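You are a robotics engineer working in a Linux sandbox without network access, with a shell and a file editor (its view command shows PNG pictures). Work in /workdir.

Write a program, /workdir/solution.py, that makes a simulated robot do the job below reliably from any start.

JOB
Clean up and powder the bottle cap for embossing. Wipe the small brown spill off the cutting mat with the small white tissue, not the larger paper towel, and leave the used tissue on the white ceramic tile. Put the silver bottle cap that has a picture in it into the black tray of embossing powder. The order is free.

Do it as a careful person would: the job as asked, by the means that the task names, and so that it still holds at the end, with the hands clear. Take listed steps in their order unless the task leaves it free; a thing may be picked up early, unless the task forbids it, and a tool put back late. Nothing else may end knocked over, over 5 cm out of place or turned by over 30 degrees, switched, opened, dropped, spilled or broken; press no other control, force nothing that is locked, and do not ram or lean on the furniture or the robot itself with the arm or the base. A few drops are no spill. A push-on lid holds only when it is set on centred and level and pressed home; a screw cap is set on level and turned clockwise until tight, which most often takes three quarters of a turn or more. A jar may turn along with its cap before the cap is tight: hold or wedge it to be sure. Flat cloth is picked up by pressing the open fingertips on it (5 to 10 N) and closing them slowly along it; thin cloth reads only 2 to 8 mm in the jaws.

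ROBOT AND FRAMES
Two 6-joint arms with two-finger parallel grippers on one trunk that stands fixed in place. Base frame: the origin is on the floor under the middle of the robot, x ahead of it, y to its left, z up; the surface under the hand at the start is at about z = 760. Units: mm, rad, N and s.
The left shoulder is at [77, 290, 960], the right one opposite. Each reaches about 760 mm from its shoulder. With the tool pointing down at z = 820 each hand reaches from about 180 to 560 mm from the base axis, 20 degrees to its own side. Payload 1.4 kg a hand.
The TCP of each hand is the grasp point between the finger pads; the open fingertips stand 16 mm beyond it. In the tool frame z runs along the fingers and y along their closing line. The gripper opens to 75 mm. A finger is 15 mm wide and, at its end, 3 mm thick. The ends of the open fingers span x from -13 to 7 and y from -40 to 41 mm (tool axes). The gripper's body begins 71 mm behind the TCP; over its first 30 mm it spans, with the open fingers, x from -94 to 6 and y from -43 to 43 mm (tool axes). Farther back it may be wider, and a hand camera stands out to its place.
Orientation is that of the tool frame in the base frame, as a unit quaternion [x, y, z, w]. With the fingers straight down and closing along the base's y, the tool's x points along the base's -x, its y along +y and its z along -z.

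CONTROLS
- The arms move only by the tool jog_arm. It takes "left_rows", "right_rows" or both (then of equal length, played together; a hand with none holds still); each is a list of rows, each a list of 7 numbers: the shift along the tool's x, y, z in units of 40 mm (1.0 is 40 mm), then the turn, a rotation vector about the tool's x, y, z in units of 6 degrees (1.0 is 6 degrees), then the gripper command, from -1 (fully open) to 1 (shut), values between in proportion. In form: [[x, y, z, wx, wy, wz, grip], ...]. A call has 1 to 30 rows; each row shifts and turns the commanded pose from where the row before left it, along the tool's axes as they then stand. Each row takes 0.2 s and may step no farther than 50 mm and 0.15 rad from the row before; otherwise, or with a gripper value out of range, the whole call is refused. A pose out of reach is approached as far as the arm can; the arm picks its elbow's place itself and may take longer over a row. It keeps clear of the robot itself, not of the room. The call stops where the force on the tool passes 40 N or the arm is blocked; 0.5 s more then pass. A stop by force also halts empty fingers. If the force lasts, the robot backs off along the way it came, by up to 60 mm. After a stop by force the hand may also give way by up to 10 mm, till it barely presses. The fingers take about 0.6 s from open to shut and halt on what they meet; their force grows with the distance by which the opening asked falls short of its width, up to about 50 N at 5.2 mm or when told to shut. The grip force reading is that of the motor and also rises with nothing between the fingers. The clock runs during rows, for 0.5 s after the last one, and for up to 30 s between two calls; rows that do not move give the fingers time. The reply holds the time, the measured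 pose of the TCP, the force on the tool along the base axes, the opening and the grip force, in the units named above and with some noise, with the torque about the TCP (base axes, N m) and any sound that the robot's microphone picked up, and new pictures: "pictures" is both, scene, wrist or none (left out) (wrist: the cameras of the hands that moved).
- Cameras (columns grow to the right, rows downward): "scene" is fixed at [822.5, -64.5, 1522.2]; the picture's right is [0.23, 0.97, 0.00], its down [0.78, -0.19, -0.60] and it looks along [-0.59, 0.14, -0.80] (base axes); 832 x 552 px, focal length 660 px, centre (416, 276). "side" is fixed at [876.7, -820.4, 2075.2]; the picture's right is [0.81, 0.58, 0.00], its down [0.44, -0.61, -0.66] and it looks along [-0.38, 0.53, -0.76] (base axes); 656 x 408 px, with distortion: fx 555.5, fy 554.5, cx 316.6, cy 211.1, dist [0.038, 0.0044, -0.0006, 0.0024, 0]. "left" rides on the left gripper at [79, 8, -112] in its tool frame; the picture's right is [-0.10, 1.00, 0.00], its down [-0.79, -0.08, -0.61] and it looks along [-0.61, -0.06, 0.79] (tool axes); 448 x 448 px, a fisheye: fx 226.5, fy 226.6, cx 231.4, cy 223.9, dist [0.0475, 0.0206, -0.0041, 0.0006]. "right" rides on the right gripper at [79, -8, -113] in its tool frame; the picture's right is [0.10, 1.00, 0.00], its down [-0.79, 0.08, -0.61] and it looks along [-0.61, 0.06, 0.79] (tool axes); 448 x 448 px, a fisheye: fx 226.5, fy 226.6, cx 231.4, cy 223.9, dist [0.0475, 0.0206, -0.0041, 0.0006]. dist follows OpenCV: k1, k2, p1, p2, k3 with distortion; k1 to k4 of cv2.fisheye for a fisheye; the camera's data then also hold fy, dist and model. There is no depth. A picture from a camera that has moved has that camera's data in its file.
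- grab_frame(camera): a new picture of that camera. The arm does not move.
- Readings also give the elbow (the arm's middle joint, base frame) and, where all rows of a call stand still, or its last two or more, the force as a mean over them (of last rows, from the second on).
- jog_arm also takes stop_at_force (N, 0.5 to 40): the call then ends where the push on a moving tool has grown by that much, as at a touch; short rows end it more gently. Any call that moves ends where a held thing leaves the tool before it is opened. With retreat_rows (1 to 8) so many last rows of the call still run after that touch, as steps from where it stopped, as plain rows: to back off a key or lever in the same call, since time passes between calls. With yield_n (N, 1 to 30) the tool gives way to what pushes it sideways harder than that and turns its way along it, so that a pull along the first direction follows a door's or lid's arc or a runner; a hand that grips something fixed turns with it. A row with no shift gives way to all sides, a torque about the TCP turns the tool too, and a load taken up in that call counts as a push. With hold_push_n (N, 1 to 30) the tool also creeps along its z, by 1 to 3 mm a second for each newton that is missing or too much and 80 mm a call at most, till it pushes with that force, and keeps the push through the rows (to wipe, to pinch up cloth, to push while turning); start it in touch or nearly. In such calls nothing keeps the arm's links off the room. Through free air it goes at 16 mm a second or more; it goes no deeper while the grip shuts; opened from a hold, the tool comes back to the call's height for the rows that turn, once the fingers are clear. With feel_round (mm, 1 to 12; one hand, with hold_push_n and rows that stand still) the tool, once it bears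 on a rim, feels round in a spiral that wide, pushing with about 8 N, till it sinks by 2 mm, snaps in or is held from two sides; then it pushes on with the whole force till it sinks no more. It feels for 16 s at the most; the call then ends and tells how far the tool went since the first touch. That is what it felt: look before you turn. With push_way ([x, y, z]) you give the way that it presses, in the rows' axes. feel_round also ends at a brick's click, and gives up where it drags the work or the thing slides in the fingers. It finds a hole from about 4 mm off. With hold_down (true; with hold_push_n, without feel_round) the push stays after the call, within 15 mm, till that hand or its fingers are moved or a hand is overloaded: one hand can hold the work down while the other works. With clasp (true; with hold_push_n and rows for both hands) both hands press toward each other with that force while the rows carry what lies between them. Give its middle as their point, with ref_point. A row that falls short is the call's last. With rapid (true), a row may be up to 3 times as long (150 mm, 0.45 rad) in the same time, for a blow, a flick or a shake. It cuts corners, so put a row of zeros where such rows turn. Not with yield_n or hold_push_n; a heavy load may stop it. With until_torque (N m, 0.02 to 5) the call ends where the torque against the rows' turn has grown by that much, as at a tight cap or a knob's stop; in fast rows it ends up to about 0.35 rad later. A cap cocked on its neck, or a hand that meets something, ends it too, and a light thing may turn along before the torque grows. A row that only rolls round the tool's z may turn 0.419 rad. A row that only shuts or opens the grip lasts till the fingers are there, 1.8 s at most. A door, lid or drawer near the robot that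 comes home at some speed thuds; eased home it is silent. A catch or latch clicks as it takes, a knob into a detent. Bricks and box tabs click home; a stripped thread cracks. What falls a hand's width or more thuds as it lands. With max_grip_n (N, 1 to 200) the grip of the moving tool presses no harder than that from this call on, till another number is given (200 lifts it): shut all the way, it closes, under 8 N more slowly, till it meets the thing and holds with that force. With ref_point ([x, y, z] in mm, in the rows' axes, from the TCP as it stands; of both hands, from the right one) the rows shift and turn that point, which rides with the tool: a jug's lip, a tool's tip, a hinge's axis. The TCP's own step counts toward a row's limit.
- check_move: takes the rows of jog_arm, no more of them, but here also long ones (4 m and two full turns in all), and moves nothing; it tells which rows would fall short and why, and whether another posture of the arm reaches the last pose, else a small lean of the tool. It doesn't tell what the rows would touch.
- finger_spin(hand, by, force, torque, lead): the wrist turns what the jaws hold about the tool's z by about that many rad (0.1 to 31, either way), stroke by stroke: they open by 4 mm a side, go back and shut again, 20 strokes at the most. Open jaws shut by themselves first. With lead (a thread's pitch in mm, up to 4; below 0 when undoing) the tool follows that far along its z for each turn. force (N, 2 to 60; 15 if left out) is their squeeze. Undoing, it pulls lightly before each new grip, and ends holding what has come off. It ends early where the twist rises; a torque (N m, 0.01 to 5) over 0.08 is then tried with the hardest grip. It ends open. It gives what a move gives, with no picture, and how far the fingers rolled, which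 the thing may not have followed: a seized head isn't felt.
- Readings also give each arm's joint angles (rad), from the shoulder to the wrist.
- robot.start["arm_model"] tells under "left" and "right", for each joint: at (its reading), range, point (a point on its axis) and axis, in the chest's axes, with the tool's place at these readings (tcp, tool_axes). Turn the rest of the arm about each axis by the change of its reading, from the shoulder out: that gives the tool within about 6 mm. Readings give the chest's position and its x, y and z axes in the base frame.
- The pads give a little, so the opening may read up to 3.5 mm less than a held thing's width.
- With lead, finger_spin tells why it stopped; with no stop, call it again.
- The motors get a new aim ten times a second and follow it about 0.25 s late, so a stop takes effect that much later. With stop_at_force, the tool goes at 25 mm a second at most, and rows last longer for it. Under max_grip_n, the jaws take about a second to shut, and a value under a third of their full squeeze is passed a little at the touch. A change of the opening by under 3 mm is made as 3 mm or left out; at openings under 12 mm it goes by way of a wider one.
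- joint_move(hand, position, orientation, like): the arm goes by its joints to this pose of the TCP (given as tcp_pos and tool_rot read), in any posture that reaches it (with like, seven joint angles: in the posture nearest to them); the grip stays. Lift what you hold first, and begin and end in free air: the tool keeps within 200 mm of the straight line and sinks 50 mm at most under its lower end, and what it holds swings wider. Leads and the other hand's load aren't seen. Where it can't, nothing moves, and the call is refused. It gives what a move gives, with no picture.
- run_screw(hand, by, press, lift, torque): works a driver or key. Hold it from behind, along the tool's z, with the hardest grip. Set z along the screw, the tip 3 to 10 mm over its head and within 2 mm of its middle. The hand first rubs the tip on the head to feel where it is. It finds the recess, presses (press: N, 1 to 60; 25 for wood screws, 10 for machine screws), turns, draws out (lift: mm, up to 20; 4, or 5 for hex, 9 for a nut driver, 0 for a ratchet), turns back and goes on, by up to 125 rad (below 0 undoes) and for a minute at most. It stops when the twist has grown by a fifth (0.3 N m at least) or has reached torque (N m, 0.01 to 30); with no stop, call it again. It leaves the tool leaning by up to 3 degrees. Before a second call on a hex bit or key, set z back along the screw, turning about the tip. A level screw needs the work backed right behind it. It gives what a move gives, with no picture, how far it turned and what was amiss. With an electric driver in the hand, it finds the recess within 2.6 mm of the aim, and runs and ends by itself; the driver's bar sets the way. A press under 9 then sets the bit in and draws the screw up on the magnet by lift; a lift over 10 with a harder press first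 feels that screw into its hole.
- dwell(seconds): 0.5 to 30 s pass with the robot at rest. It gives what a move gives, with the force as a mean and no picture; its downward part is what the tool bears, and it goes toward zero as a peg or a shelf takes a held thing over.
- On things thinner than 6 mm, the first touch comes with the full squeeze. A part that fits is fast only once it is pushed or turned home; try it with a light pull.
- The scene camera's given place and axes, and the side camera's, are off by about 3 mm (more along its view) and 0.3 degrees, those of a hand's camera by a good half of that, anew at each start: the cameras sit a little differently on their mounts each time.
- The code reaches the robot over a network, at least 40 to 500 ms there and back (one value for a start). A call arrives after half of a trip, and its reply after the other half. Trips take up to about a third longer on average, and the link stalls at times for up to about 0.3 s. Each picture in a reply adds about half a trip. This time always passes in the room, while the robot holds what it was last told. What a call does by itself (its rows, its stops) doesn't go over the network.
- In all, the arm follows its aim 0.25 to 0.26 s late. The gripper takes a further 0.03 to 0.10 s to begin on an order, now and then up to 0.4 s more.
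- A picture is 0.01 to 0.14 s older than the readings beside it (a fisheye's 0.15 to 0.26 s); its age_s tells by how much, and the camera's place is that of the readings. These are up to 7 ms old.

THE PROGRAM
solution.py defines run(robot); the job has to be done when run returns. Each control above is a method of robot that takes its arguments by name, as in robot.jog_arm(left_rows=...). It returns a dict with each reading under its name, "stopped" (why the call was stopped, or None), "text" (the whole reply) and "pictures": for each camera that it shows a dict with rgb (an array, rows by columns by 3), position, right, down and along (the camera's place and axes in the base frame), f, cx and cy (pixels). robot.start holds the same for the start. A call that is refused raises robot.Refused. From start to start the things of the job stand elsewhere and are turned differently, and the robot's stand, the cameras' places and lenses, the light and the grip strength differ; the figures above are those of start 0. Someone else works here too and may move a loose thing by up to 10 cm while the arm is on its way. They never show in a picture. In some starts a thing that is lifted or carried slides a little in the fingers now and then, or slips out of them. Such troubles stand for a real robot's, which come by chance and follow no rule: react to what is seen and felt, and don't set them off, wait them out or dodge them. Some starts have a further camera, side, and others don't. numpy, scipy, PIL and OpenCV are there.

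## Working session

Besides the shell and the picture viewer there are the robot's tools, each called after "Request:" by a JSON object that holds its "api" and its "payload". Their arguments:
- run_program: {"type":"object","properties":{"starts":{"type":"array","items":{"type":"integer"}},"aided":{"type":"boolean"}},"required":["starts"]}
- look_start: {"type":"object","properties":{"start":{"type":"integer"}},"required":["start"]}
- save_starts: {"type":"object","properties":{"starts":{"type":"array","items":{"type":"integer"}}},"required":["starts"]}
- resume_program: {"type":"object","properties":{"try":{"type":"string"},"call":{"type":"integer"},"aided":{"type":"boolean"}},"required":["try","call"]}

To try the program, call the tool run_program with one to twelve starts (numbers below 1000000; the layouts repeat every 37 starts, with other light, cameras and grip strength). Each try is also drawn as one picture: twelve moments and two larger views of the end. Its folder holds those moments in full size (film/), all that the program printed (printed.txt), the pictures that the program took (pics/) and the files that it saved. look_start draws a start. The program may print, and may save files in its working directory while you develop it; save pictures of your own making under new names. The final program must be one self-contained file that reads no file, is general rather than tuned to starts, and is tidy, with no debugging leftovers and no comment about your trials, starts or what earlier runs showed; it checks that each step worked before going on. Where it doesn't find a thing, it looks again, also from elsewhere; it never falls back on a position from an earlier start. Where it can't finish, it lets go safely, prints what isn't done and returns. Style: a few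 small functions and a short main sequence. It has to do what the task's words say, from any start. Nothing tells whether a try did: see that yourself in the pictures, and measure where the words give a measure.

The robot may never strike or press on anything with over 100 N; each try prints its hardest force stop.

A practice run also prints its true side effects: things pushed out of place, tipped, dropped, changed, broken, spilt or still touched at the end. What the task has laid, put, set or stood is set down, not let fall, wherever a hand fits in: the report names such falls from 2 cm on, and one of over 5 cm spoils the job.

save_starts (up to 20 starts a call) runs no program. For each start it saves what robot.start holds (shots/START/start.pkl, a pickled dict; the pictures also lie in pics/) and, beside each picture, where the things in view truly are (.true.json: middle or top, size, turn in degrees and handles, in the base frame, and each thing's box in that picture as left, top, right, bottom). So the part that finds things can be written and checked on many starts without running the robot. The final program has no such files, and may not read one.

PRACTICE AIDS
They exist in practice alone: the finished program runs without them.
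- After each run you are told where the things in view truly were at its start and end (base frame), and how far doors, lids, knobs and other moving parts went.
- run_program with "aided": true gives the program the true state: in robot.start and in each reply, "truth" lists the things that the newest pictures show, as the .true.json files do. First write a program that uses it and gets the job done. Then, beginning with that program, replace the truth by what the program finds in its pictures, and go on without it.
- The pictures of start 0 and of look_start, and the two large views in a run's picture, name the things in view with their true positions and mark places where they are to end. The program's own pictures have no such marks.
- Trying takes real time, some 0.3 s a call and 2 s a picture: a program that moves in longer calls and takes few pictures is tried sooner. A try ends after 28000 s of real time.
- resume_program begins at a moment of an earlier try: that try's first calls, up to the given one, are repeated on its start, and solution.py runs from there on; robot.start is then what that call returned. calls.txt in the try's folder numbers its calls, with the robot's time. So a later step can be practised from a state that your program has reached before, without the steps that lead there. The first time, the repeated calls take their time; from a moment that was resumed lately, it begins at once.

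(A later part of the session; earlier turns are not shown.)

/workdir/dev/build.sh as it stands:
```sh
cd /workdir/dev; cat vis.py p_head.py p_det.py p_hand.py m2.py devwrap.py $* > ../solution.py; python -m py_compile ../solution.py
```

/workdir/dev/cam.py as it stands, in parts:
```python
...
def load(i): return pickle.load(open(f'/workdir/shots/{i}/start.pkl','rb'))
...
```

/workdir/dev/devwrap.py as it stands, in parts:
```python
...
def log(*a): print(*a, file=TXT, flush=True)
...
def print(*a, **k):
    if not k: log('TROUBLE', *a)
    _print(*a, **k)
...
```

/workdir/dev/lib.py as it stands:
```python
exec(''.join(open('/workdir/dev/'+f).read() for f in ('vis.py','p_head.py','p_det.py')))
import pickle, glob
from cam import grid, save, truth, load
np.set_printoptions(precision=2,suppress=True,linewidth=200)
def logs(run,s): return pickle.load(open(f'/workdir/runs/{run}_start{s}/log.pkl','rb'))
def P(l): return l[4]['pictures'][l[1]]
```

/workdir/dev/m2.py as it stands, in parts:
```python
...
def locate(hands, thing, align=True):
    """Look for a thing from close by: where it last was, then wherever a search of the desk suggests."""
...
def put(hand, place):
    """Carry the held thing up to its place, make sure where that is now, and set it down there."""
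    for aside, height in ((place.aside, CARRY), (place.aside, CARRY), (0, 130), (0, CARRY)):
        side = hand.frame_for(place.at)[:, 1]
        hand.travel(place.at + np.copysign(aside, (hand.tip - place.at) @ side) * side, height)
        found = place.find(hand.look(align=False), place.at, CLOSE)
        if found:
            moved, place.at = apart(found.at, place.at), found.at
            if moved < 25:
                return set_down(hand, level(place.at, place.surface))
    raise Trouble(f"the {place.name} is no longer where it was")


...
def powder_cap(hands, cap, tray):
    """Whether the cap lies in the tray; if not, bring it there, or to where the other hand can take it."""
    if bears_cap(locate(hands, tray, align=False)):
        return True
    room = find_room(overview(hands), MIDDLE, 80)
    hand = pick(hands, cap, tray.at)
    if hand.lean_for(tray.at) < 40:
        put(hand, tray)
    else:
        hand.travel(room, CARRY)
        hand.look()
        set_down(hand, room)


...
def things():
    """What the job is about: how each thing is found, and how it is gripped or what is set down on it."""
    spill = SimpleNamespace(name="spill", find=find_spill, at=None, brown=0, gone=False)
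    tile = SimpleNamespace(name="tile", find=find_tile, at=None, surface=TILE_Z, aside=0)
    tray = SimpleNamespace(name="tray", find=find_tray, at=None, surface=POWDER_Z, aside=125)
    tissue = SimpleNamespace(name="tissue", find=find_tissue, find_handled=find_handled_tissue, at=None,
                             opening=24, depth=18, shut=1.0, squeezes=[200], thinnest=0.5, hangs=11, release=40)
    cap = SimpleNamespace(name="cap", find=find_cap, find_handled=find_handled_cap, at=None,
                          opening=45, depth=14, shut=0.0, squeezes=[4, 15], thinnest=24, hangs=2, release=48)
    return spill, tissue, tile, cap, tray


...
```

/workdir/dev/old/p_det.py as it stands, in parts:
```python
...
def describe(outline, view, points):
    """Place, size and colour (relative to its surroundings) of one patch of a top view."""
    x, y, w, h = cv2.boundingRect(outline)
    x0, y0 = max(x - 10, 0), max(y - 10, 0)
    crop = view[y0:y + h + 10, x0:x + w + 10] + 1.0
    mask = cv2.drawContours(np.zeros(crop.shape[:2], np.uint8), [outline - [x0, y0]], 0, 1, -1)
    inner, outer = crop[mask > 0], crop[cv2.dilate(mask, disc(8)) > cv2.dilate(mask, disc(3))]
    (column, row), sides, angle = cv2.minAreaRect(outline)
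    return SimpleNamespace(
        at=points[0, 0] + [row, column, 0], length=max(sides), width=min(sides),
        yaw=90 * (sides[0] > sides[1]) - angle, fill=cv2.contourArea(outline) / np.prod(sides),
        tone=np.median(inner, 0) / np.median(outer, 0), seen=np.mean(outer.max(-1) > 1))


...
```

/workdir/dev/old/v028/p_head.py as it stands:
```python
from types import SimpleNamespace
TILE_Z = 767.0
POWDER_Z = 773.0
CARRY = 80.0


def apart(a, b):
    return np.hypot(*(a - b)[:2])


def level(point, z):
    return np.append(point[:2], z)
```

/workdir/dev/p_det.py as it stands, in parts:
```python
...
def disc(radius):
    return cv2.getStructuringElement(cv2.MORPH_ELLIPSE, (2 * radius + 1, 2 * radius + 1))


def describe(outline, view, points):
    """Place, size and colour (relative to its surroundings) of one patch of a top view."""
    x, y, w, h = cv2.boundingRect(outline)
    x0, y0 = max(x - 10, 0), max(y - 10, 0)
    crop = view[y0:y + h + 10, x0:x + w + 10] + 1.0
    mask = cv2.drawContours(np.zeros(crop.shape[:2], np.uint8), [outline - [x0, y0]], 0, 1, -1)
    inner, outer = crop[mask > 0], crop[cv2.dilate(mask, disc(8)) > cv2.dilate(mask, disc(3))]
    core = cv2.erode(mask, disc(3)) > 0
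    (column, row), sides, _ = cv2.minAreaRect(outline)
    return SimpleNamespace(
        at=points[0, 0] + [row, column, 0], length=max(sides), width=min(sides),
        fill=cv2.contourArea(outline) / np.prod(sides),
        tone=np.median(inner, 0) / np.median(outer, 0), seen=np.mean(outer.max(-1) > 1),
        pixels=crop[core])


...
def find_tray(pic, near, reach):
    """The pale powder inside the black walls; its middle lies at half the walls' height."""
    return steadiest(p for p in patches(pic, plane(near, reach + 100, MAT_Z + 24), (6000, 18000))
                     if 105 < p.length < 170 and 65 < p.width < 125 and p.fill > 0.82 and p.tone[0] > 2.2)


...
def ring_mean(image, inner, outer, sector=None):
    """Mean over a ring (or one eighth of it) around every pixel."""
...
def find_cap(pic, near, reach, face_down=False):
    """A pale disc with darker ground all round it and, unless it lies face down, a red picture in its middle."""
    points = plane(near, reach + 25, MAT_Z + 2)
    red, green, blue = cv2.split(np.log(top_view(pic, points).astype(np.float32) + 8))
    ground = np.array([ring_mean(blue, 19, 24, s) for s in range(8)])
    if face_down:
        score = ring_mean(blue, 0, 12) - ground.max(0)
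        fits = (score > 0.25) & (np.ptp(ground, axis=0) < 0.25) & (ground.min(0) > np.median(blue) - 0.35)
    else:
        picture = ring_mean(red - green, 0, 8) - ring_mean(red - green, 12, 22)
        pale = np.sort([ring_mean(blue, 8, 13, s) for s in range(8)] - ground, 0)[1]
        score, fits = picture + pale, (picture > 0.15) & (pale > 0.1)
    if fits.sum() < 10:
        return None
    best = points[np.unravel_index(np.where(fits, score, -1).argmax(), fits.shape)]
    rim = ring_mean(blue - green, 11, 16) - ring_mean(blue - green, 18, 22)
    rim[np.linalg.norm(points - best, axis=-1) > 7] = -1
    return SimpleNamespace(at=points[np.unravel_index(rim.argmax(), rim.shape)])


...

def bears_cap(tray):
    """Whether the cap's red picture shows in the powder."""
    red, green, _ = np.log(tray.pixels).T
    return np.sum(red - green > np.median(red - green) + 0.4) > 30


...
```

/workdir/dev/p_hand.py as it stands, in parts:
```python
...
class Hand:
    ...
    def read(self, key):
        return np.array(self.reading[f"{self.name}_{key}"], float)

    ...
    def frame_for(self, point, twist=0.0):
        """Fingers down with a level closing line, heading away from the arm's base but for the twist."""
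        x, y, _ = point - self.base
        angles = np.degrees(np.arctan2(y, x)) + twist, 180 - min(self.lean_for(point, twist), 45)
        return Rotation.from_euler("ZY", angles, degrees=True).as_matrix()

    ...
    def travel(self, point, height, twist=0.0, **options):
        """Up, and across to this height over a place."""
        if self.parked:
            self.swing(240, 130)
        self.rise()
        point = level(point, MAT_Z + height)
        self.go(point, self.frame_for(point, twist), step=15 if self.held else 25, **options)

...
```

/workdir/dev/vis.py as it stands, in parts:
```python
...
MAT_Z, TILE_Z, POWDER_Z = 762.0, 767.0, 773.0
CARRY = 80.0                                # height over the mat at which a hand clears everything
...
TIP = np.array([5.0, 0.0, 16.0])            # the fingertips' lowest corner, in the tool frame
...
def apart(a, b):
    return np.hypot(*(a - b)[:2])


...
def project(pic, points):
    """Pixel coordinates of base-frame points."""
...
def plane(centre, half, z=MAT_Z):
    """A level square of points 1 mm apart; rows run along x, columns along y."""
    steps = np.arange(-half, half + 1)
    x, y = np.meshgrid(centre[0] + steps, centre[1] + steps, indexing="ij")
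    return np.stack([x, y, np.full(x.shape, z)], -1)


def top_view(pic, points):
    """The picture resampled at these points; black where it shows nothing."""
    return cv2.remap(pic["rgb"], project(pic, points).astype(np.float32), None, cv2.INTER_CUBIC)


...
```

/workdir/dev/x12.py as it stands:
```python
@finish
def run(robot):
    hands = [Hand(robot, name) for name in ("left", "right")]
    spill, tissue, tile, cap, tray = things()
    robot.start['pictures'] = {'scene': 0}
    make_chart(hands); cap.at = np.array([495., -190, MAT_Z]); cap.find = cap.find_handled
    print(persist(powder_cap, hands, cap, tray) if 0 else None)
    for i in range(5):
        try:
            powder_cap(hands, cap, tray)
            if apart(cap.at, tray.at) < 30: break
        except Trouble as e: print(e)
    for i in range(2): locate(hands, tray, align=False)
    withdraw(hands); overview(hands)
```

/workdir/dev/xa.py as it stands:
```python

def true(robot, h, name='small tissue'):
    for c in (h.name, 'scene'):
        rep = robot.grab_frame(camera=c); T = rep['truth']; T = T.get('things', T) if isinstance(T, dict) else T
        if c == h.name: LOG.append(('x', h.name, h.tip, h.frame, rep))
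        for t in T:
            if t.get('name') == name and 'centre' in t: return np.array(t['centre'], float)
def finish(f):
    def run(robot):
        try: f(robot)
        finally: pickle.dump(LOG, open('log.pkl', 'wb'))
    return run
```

View /workdir/dev/h.png

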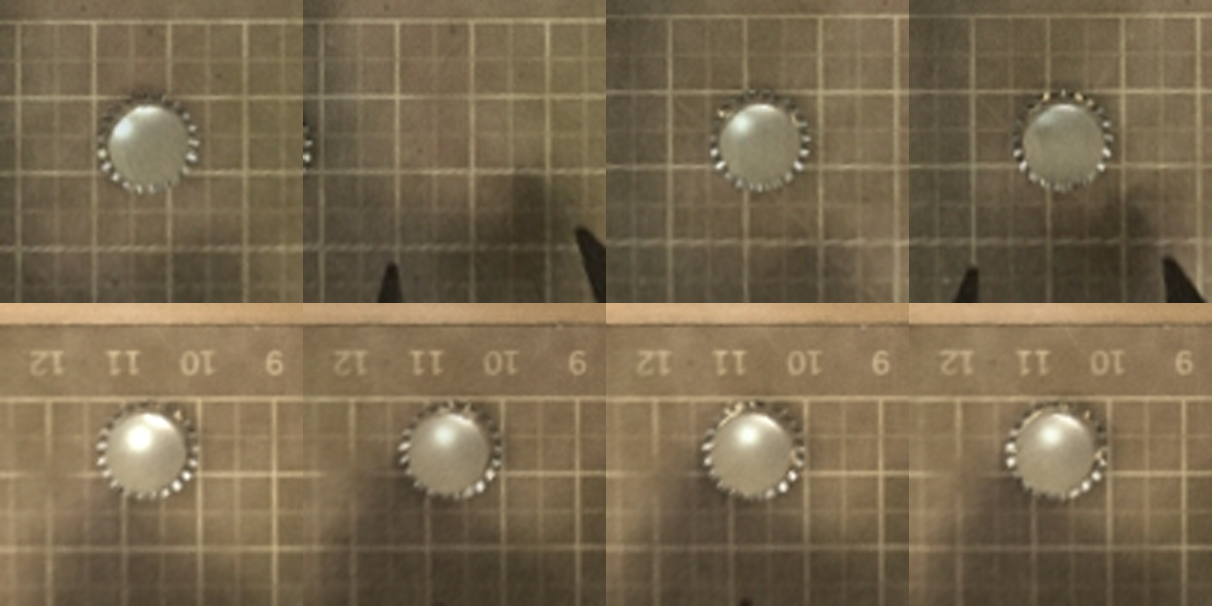

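```bash
cd /workdir; python - <<'E'
import json,glob
f=sorted(glob.glob('shots/0/pics/*scene*.true.json')+glob.glob('start0/pics/*.true.json'))
print(f)
for t in (lambda j:j if isinstance(j,list) else j.get('things',j))(json.load(open(f[0]))): print(t if not isinstance(t,dict) else {k:t[k] for k in t if k in('name','centre','size')})
E
```

```text
['shots/0/pics/000_scene.true.json']
{'name': 'small tissue', 'centre': [565.0, -39.0, 763.0]}
{'name': 'ceramic tile', 'size': [90.0, 90.0]}
{'name': 'picture bottle cap', 'centre': [523.0, 26.0, 764.0], 'size': [33.0, 33.0, 4.0]}
{'name': 'powder tray', 'centre': [466.0, 165.0, 783.0], 'size': [170.0, 125.0, 42.0]}
{'name': 'ceramic tile', 'centre': [300.0, -100.0, 763.0], 'size': [100.0, 100.0, 7.0]}
{'name': 'punch lever', 'centre': [588.0, -222.0, 797.0]}
{'name': 'circle punch', 'centre': [583.0, -193.0, 787.0], 'size': [128.0, 88.0, 50.0]}
{'name': 'tweezers', 'centre': [478.0, -408.0, 764.0], 'size': [124.0, 8.0, 8.0]}
{'name': 'tweezers leaf', 'centre': [480.0, -414.0, 764.0]}
{'name': 'blank bottle cap', 'centre': [637.0, -222.0, 776.0], 'size': [33.0, 33.0, 4.0]}
{'name': 'ink pad lid', 'centre': [662.0, 2.0, 775.0], 'size': [92.0, 60.0, 11.0]}
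{'name': 'embossing ink pad', 'centre': [662.0, 2.0, 768.0], 'size': [94.0, 62.0, 13.0]}
{'name': 'wooden block', 'centre': [670.0, -236.0, 768.0], 'size': [75.0, 60.0, 12.0]}
```

View /workdir/start0/pics/000_scene.png

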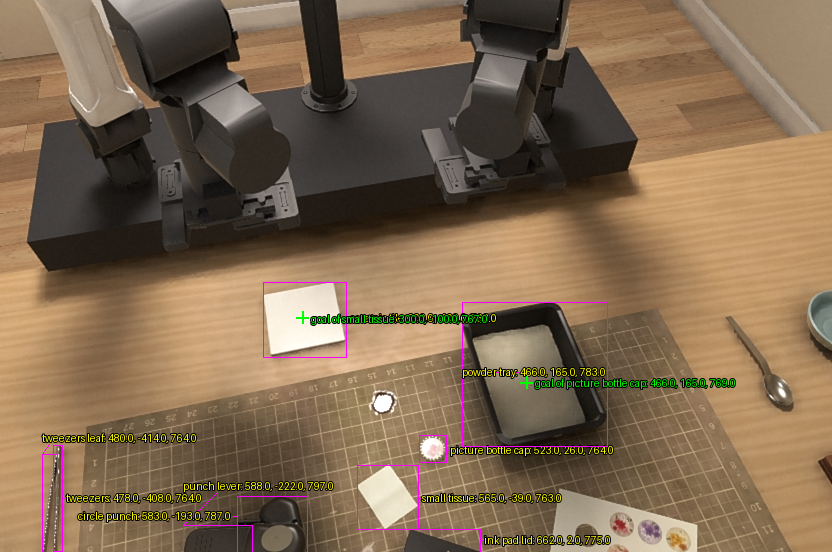

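```bash
cd /workdir/dev; cat > t44.py <<'E'
from lib import *
def sc(pic,near,reach,z=MAT_Z+2):
    points = plane(near, reach + 25, z)
    red, green, blue = cv2.split(np.log(top_view(pic, points).astype(np.float32) + 8))
    ground = np.array([ring_mean(blue, 19, 24, s) for s in range(8)])
    score = ring_mean(blue, 0, 12) - ground.max(0)
    ptp=np.ptp(ground,axis=0)
    fits=(ptp<0.5)&(ground.min(0) > np.median(blue) - 0.45)
    s=np.where(fits,score,-1); i=np.unravel_index(s.argmax(),s.shape)
    pict=ring_mean(red - green, 0, 8) - ring_mean(red - green, 12, 22)
    return s[i],ptp[i],ground.min(0)[i]-np.median(blue),cv2.dilate(pict,disc(10))[i],points[i][:2]
L=logs('043',26)
for k,l in enumerate(L):
    if l[0] in('pick/approach','pick/locate'): print(k+1,l[0],'%.2f ptp %.2f gr %.2f pict %.2f'%sc(P(l),l[2],60)[:4],sc(P(l),l[2],60)[4])
out=[]
for d in sorted(glob.glob('../runs/028_*')+glob.glob('../runs/026_*')):
    run,s=d[8:].split('_start'); L=logs(run,s)
    for k,l in enumerate(L):
        if l[0] in('pick/locate','chart','pick/approach'):
            r=sc(P(l),l[2] if l[2] is not None else np.array([500,0.]),100 if k else 200)
            if r[3]<0.12: out.append((r[0],run,s,k+1,l[0],*r[1:]))
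for o in sorted(out,key=lambda o:-o[0])[:14]: print('%.2f %s %s %d %s ptp %.2f ground %.2f pict %.2f'%o[:8],o[8])
print(len(out))
E
python t44.py
```

```text
5 pick/locate 0.41 ptp 0.21 gr -0.23 pict -0.02 [ 510.3 -214.5]
7 pick/approach 0.32 ptp 0.10 gr 0.04 pict -0.02 [ 509.85 -212.56]
8 pick/approach 0.42 ptp 0.18 gr -0.15 pict 0.00 [ 508.29 -273.48]
11 pick/locate 0.56 ptp 0.08 gr -0.30 pict -0.03 [ 511.83 -279.39]
13 pick/approach 0.37 ptp 0.10 gr -0.07 pict -0.03 [ 512.13 -277.69]
14 pick/approach 0.32 ptp 0.18 gr -0.17 pict -0.01 [ 511.13 -279.57]
19 pick/locate 0.31 ptp 0.17 gr -0.12 pict -0.02 [485.46 -18.55]
21 pick/approach 0.44 ptp 0.21 gr -0.11 pict -0.03 [485.41 -17.84]
22 pick/approach 0.37 ptp 0.40 gr -0.32 pict -0.02 [485.6  -16.96]
25 pick/locate 0.30 ptp 0.21 gr -0.14 pict -0.02 [486.02 -19.04]
27 pick/approach 0.45 ptp 0.17 gr -0.09 pict -0.02 [485.81 -17.17]
28 pick/approach 0.36 ptp 0.41 gr -0.34 pict -0.02 [486.32 -16.54]
31 pick/locate 0.29 ptp 0.23 gr -0.17 pict -0.02 [485.88 -18.94]
33 pick/approach 0.46 ptp 0.17 gr -0.10 pict -0.03 [484.61 -19.48]
34 pick/approach 0.36 ptp 0.36 gr -0.28 pict -0.02 [486.1  -15.96]
0.86 026 13 1 chart ptp 0.18 ground -0.15 pict -0.05 [512. -44.]
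0.83 026 12 1 chart ptp 0.12 ground -0.04 pict -0.05 [479.  50.]
0.74 028 20 1 chart ptp 0.06 ground -0.17 pict 0.02 [590.  37.]
0.62 028 22 1 chart ptp 0.38 ground -0.42 pict 0.00 [ 725. -155.]
0.60 026 10 1 chart ptp 0.13 ground -0.05 pict -0.00 [ 448. -123.]
0.57 028 31 1 chart ptp 0.13 ground -0.41 pict -0.00 [ 692. -143.]
0.57 028 32 1 chart ptp 0.32 ground -0.25 pict -0.04 [725. -55.]
0.56 028 33 1 chart ptp 0.23 ground -0.38 pict 0.02 [ 721. -114.]
0.53 028 23 1 chart ptp 0.26 ground -0.40 pict -0.01 [ 683. -146.]
0.51 026 6 1 chart ptp 0.24 ground -0.41 pict 0.01 [ 580. -172.]
0.51 026 8 1 chart ptp 0.20 ground -0.23 pict -0.01 [ 725. -104.]
0.51 026 1 1 chart ptp 0.50 ground -0.35 pict -0.06 [725. -48.]
0.48 026 9 1 chart ptp 0.21 ground -0.36 pict 0.01 [ 696. -192.]
0.45 028 22 21 pick/locate ptp 0.36 ground -0.39 pict -0.01 [ 646.13 -256.27]
47
```

```bash
cd /workdir/dev; python - <<'E'
s=open('p_det.py').read()
s=s.replace("""        fits = (score > 0.25) & (np.ptp(ground, axis=0) < 0.25) & (ground.min(0) > np.median(blue) - 0.35)
""","""        even = np.ptp(ground[:4] + ground[4:], axis=0) < 0.4
        fits = (score > 0.22) & even & (ground.mean(0) > np.median(blue) - 0.3)
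""")
open('p_det.py','w').write(s)
E
cat > t45.py <<'E'
from lib import *
L=logs('043',26)
for k,l in enumerate(L):
    if l[0] in('pick/approach','pick/locate'):
        r=find_cap(P(l),l[2],40 if 'app' in l[0] else 90,True); print(k+1,l[0],r and r.at)
for d in sorted(glob.glob('../runs/028_*')+glob.glob('../runs/026_*')):
    run,s=d[8:].split('_start'); L=logs(run,s)
    for k,l in enumerate(L):
        if l[0] in('pick/locate','pick/approach'):
            r=find_cap(P(l),l[2],90,True); c=find_cap(P(l),l[2],130)
            if r and not (c and apart(c.at,r.at)<10): print(run,s,k+1,l[0],r.at)
E
python t45.py; sh build.sh xa.py x12.py
```

```text
5 pick/locate [ 513.3 -210.5  764. ]
7 pick/approach [ 512.85 -209.56  764.  ]
8 pick/approach [ 513.29 -272.48  764.  ]
11 pick/locate [ 515.83 -277.39  764.  ]
13 pick/approach [ 515.13 -275.69  764.  ]
14 pick/approach [ 514.13 -275.57  764.  ]
19 pick/locate [488.46 -15.55 764.  ]
21 pick/approach [489.41 -16.84 764.  ]
22 pick/approach [489.6  -17.96 764.  ]
25 pick/locate [489.02 -16.04 764.  ]
27 pick/approach [488.81 -17.17 764.  ]
28 pick/approach [489.32 -18.54 764.  ]
31 pick/locate [488.88 -15.94 764.  ]
33 pick/approach [489.61 -17.48 764.  ]
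34 pick/approach [489.1  -18.96 764.  ]
026 8 18 pick/locate [624.77 111.59 764.  ]
```

Request:
{"api": "resume_program", "payload": {"try": "042_start26", "call": 155}}

```text
start 26: the program ran to its end; ended at 531 s after 117 calls; force stops 0; side effects: none; picture: runs/044_start26/film.png
truly, at the start (base frame, mm): small tissue middle [615.0, -139.0, 763.0], its own corners [[579.0, -129.0, 762.0], [596.0, -171.0, 762.0], [651.0, -149.0, 762.0], [635.0, -107.0, 762.0]], 100% lying open; ceramic tile top [350.0, -200.0, 767.0], turned -93.0 degrees; picture bottle cap middle [604.0, -70.0, 764.0], turned 116.0 degrees; powder tray middle [552.0, 197.0, 783.0], turned 96.0 degrees; ceramic tile middle [350.0, -200.0, 763.0], turned -90.0 degrees; circle punch middle [633.0, -293.0, 787.0], turned 78.0 degrees; punch lever middle [638.0, -322.0, 797.0], turned to -0.0 degrees (shut 0.0, open 14.0)
truly, at the end (base frame, mm): small tissue middle [616.0, -139.0, 763.0], its own corners [[580.0, -129.0, 762.0], [597.0, -171.0, 762.0], [652.0, -149.0, 762.0], [635.0, -107.0, 762.0]], 100% lying open; ceramic tile top [350.0, -200.0, 767.0], turned -93.0 degrees; picture bottle cap middle [544.0, 197.0, 774.0], turned -20.0 degrees; powder tray middle [552.0, 197.0, 783.0], turned 96.0 degrees
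truly, parts that move: punch lever turns from 0 (shut) to 14 (open) degrees: -0 at the start, -0 to -0 on the way, -0 at the end; lighter safety switch slides from 0 (shut) to 5 (open) mm: 0 at the start, 0 to 0 on the way, 0 at the end; tweezers leaf turns from 0 (shut) to 5 (open) degrees: -0 at the start, -0 to -0 on the way, -0 at the end; lighter trigger slides from 0 (shut) to 8 (open) mm: -0 at the start, -0 to -0 on the way, -0 at the end
None
the cap is no longer where it was
```

```bash
cd /workdir/dev; grep -v '^    [lr] ' ../runs/044_start26/log.txt | cut -c1-150 | tail -22; cat > t46.py <<'E'
from lib import *
L=logs('044',26)
ims=[]
for k,l in enumerate(L):
    if 'locate' in l[0] and l[1]=='left' or 'put' in l[0] or k==len(L)-1:
        v=top_view(P(l),plane(np.array([550,197.,0]),100,776)); ims.append(cv2.resize(v,None,fx=2,fy=2,interpolation=cv2.INTER_CUBIC))
ims=ims[-6:]
cv2.imwrite('h.png',np.vstack([np.hstack(ims[:3]),np.hstack(ims[3:])])[...,::-1])
E
python t46.py
```

```text
tray [-0.   0.3  0. ]
found tray [547.9 192.8 786. ]
red False
#19 r pick/locate         look at [470.1 -17.7 883. ] [34.7 20.1  0.2] match 0.75 0.00 err [  6.5 -10.   -4. ] [-1.7  2.6 -0. ]
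found cap [492.   0. 764.]
PLAN left 0 [492.   0. 764.]
#21 l pick/approach       look at [492.1   5.3 820.5] [-34.6  19.2   1.4] match 0.79 0.00 err [ 1.   3.9 -2.9] [ 1.2 -0.3  0.5]
#22 l pick/approach       look at [495.   -3.6 798.3] [-34.7  19.7   0.2] match 0.79 0.00 err [ 0.7  4.  -2.8] [ 1.5 -0.2  0.6]
target cap [492.  -1. 762.] lead 1.3 lean 21 offset [0. 0. 0.]
#23 l powder_ca/pick      look at [490.2  -1.2 761. ] [-34.9  21.5  -0.3] match 0.79 0.00 err [ 0.7  4.  -2.8] [ 1.5 -0.2  0.6]
#24 l powder_ca/put       look at [520.2  70.8 843.2] [-26.5  20.1  -0. ] match 0.79 0.00 err [ 0.7  4.  -2.8] [ 1.5 -0.2  0.6]
tray None
#25 l powder_ca/put       look at [520.5  71.3 843.1] [-26.4  20.1   0. ] match 0.79 0.00 err [ 0.7  4.  -2.8] [ 1.5 -0.2  0.6]
tray None
#26 l powder_ca/put       look at [548.9 191.6 888.8] [-12.6  20.1  -0.3] match 0.79 0.00 err [ 0.7  4.  -2.8] [ 1.5 -0.2  0.6]
tray [0.1 8.8 0. ]
#27 l locate              look at [522.9 207.5 886.6] [-11.2  21.1  -0. ] match 0.79 0.00 err [ 0.7  4.  -2.8] [ 1.5 -0.2  0.6]
tray [0.2 1.7 0. ]
found tray [548.3 203.2 786. ]
#28 l locate              look at [517.5 209.2 883.8] [-11.4  19.9  -0. ] match 0.79 0.00 err [ 0.7  4.  -2.8] [ 1.5 -0.2  0.6]
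tray [-0.9  0.4  0. ]
found tray [547.4 203.6 786. ]
```

View /workdir/dev/h.png

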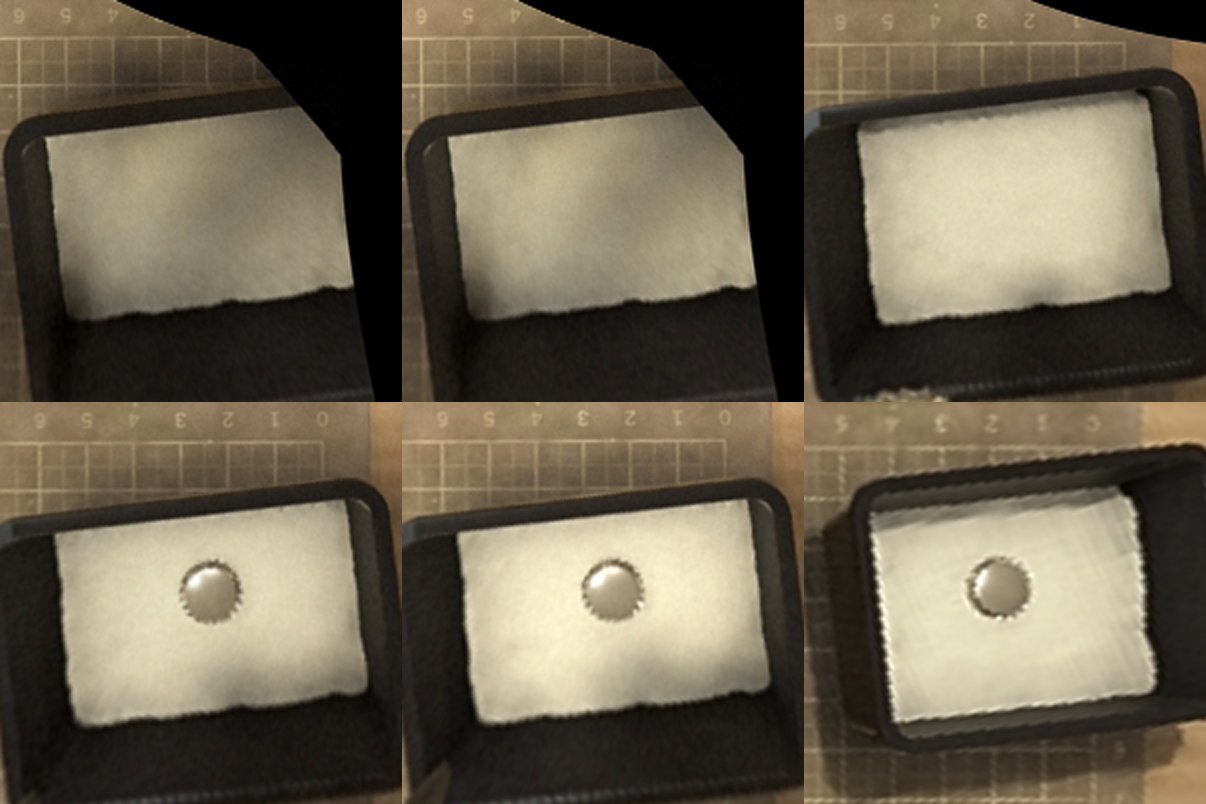

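```bash
cd /workdir/dev; cat > t47.py <<'E'
from lib import *
from scipy.spatial.transform import Rotation as R
def cam(tip,heading,lean,sign=1):
    F=R.from_euler('ZY',(heading,180-lean),degrees=True).as_matrix(); tcp=tip-F@TIP
    return dict(position=tcp+F@[79,8,-112],right=F@[-.1,1,0],down=F@[-.79,-.08,-.61],along=F@[-.61,-.06,.79],f=226.5,fy=226.6,cx=231.4,cy=223.9,dist=[.0475,.0206,-.0041,.0006],model='fisheye')
for aside,back,tw,h in itertools.product((110,125),(0,30),(0,20,35,50),(80,)):
    res=[]
    for sgn in (-1,1):
      m=[]
      for ang in (60,75,90,105,120):
        c=np.array([[x,y,0] for x in(-80,80) for y in(-58,58)])@R.from_euler('Z',ang,degrees=True).as_matrix().T+[0,0,786]
        p=cam(np.array([-back,sgn*aside,762.+h]),-sgn*tw,20); uv=project(p,c); m.append(min(uv.min(),448-uv.max()))
      res.append(min(m))
    print(aside,back,tw,h,np.round(res), p['position'].round())
E
python t47.py
cat > t48.py <<'E'
from lib import *
def rough(pic,at):
    points=plane(at,45,POWDER_Z)
    g=np.log(top_view(pic,points).astype(np.float32).mean(-1)+8)
    r=np.abs(cv2.GaussianBlur(g,(0,0),0.8)-cv2.GaussianBlur(g,(0,0),2))
    s=np.min([ring_mean(r,12,18,k) for k in range(8)],0)[15:-15,15:-15]
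    return s.max()
out=[]
for d in sorted(glob.glob('../runs/028_*')+glob.glob('../runs/026_*')+glob.glob('../runs/044_*')):
    run,s=d[8:].split('_start'); L=logs(run,s); row=[]
    for k,l in enumerate(L):
        if l[0].startswith('powder_ca/locate') or l[0]=='locate':
            t=find_tray(P(l),l[2],130)
            if t:
                grey=np.log(t.pixels).mean(-1)
                row.append('%s %.3f'%('R' if bears_cap(t) else '-',rough(P(l),t.at)))
    print(run,s,row)
E
python t48.py
```

```text
110 0 0 80 [-6.  9.] [-113.  118.  937.]
110 0 20 80 [18. 38.] [-104.  156.  937.]
110 0 35 80 [39. 63.] [-88. 182. 937.]
110 0 50 80 [64. 92.] [-67. 202. 937.]
110 30 0 80 [ 9. 29.] [-143.  118.  937.]
110 30 20 80 [38. 62.] [-134.  156.  937.]
110 30 35 80 [62. 87.] [-118.  182.  937.]
110 30 50 80 [ 87. 116.] [-97. 202. 937.]
125 0 0 80 [-17.  -1.] [-113.  133.  937.]
125 0 20 80 [10. 32.] [-104.  171.  937.]
125 0 35 80 [34. 60.] [-88. 197. 937.]
125 0 50 80 [61. 90.] [-67. 217. 937.]
125 30 0 80 [-2. 19.] [-143.  133.  937.]
125 30 20 80 [30. 55.] [-134.  171.  937.]
125 30 35 80 [56. 83.] [-118.  197.  937.]
125 30 50 80 [ 83. 113.] [-97. 217. 937.]
026 1 ['- 0.002', 'R 0.036']
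026 10 ['- 0.002', 'R 0.045']
026 11 ['- 0.002', 'R 0.051']
026 12 ['- 0.002', 'R 0.060']
026 13 ['- 0.002', 'R 0.045']
026 16 ['- 0.004', '- 0.003', 'R 0.041']
026 17 ['- 0.002', '- 0.004', '- 0.004', '- 0.003', '- 0.004', '- 0.004']
026 4 ['- 0.003', 'R 0.052']
026 6 ['- 0.002', '- 0.002', 'R 0.040']
026 7 ['- 0.002', 'R 0.027']
026 8 ['- 0.003', 'R 0.045']
026 9 ['- 0.002', '- 0.003', 'R 0.037']
028 15 ['- 0.004', 'R 0.046']
028 20 ['- 0.003', 'R 0.041']
028 21 ['- 0.005', '- 0.005', '- 0.005', '- 0.004', '- 0.005', '- 0.004']
028 22 ['- 0.003', 'R 0.043']
028 23 ['- 0.005', 'R 0.042']
028 24 ['- 0.004', 'R 0.068']
028 26 ['- 0.004', '- 0.004', '- 0.005', '- 0.004', 'R 0.049']
028 27 ['- 0.001', '- 0.001', 'R 0.024']
028 29 ['- 0.003', '- 0.003', 'R 0.047']
028 31 ['- 0.004', 'R 0.056']
028 32 ['- 0.004', 'R 0.043']
028 33 ['- 0.002', 'R 0.048']
044 26 ['- 0.003', '- 0.004', '- 0.004', '- 0.053', '- 0.051']
```

```bash
cd /workdir/dev; python - <<'E'
s=open('p_det.py').read()
s=s.replace('''def bears_cap(tray):
    """Whether the cap's red picture shows in the powder."""
    red, green, _ = np.log(tray.pixels).T
    return np.sum(red - green > np.median(red - green) + 0.4) > 30
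''','''def bears_cap(pic, at):
    """Whether the cap's crimped rim shows in the smooth powder."""
    points = plane(at, 80, POWDER_Z)
    grey = top_view(pic, points).astype(np.float32).mean(-1)
    rough = np.abs(cv2.GaussianBlur(grey, (0, 0), 0.8) - cv2.GaussianBlur(grey, (0, 0), 2)) / np.percentile(grey, 85)
    rim = np.min([ring_mean(rough, 12, 18, s) for s in range(8)], 0)
    return rim[np.linalg.norm((points - at)[..., :2], axis=-1) < 55].max() > 0.012
''')
s=s.replace('''    core = cv2.erode(mask, disc(3)) > 0
''','').replace('''seen=np.mean(outer.max(-1) > 1),
        pixels=crop[core])''','''seen=np.mean(outer.max(-1) > 1))''')
open('p_det.py','w').write(s)
s=open('m2.py').read()
s=s.replace('''    for aside, height in ((place.aside, CARRY), (place.aside, CARRY), (0, 130), (0, CARRY)):
        side = hand.frame_for(place.at)[:, 1]
        hand.travel(place.at + np.copysign(aside, (hand.tip - place.at) @ side) * side, height)
''','''    for aside, height in ((place.aside, CARRY), (0, CARRY), (0, 130), (0, CARRY)):
        ray = place.at - hand.base
        turn = np.copysign(aside, np.cross(ray, hand.tip - hand.base)[2])
        hand.travel(hand.base + Rotation.from_euler("z", turn, degrees=True).apply(ray), height, -2.5 * turn)
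''').replace("aside=125","aside=15").replace("bears_cap(locate(hands, tray, align=False))","bears_cap(locate(hands, tray, align=False).pic, tray.at)")
open('m2.py','w').write(s)
E
cat > t48.py <<'E'
from lib import *
import inspect
src=open('p_det.py').read(); i=src.index('def bears_cap'); exec(src[i:src.index('\n\n\n',i)].replace(' > 0.012',''))
for d in sorted(glob.glob('../runs/028_*')+glob.glob('../runs/026_*')+glob.glob('../runs/044_*')):
    run,s=d[8:].split('_start'); L=logs(run,s); row=[]
    for k,l in enumerate(L):
        if l[0].startswith('powder_ca/locate') or l[0]=='locate':
            t=find_tray(P(l),l[2],130)
            if t: row.append('%.3f'%(bears_cap(P(l),t.at)))
    print(run,s,*row)
E
python t48.py
```

```text
026 1 0.007 0.035
026 10 0.009 0.041
026 11 0.003 0.044
026 12 0.011 0.050
026 13 0.018 0.038
026 16 0.010 0.014 0.038
026 17 0.015 0.013 0.013 0.012 0.012 0.012
026 4 0.008 0.043
026 6 0.004 0.004 0.034
026 7 0.012 0.025
026 8 0.014 0.036
026 9 0.016 0.015 0.030
028 15 0.007 0.041
028 20 0.009 0.038
028 21 0.006 0.006 0.007 0.008 0.005 0.009
028 22 0.014 0.036
028 23 0.018 0.037
028 24 0.013 0.054
028 26 0.014 0.012 0.015 0.012 0.042
028 27 0.002 0.001 0.023
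028 29 0.006 0.006 0.044
028 31 0.006 0.048
028 32 0.014 0.038
028 33 0.015 0.039
044 26 0.009 0.012 0.010 0.045 0.043
```

```bash
cd /workdir/dev; python - <<'E'
s=open('p_det.py').read()
i=s.index('def bears_cap'); j=s.index('\n\n\n',i)
s=s[:i]+'''def bears_cap(pic, at):
    """Whether the cap's crimped rim shows in the smooth powder."""
    grey = top_view(pic, plane(at, 70, POWDER_Z)).astype(np.float32).mean(-1)
    grey /= np.percentile(grey, 80)
    rough = np.abs(cv2.GaussianBlur(grey, (0, 0), 0.8) - cv2.GaussianBlur(grey, (0, 0), 2))
    rim, ground = np.min([[ring_mean(rough, 12, 18, s), ring_mean(grey, 20, 24, s)] for s in range(8)], 0)
    return np.max((rim * (ground > 0.5))[20:-20, 20:-20]) > 0.012'''+s[j:]
open('p_det.py','w').write(s)
E
python t48.py
```

```text
026 1 0.003 0.035
026 10 0.002 0.041
026 11 0.003 0.044
026 12 0.003 0.050
026 13 0.002 0.038
026 16 0.003 0.004 0.038
026 17 0.003 0.003 0.004 0.003 0.004 0.003
026 4 0.003 0.043
026 6 0.003 0.002 0.034
026 7 0.003 0.026
026 8 0.003 0.036
026 9 0.003 0.003 0.031
028 15 0.005 0.041
028 20 0.003 0.038
028 21 0.005 0.005 0.005 0.005 0.005 0.004
028 22 0.003 0.036
028 23 0.005 0.037
028 24 0.004 0.054
028 26 0.004 0.005 0.004 0.004 0.042
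028 27 0.002 0.001 0.023
028 29 0.003 0.003 0.044
028 31 0.004 0.048
028 32 0.004 0.038
028 33 0.003 0.039
044 26 0.004 0.004 0.004 0.045 0.043
```

```bash
cd /workdir/dev; sh build.sh; cat ev.sh
```

```text
# events of a run
for d in /workdir/runs/$1_start*; do echo "== ${d##*/}: $(grep -hE '^(RES|TROUBLE|cream|red|Traceback|target)' $d/log.txt | sed -E "s@ \[[^]]*\] lead@ lead@; s@ offset.*@@; s@TROUBLE Trying again:@!!@" | cut -c1-70 | tr '\n' '|' | cut -c1-${2:-400})"; done
```

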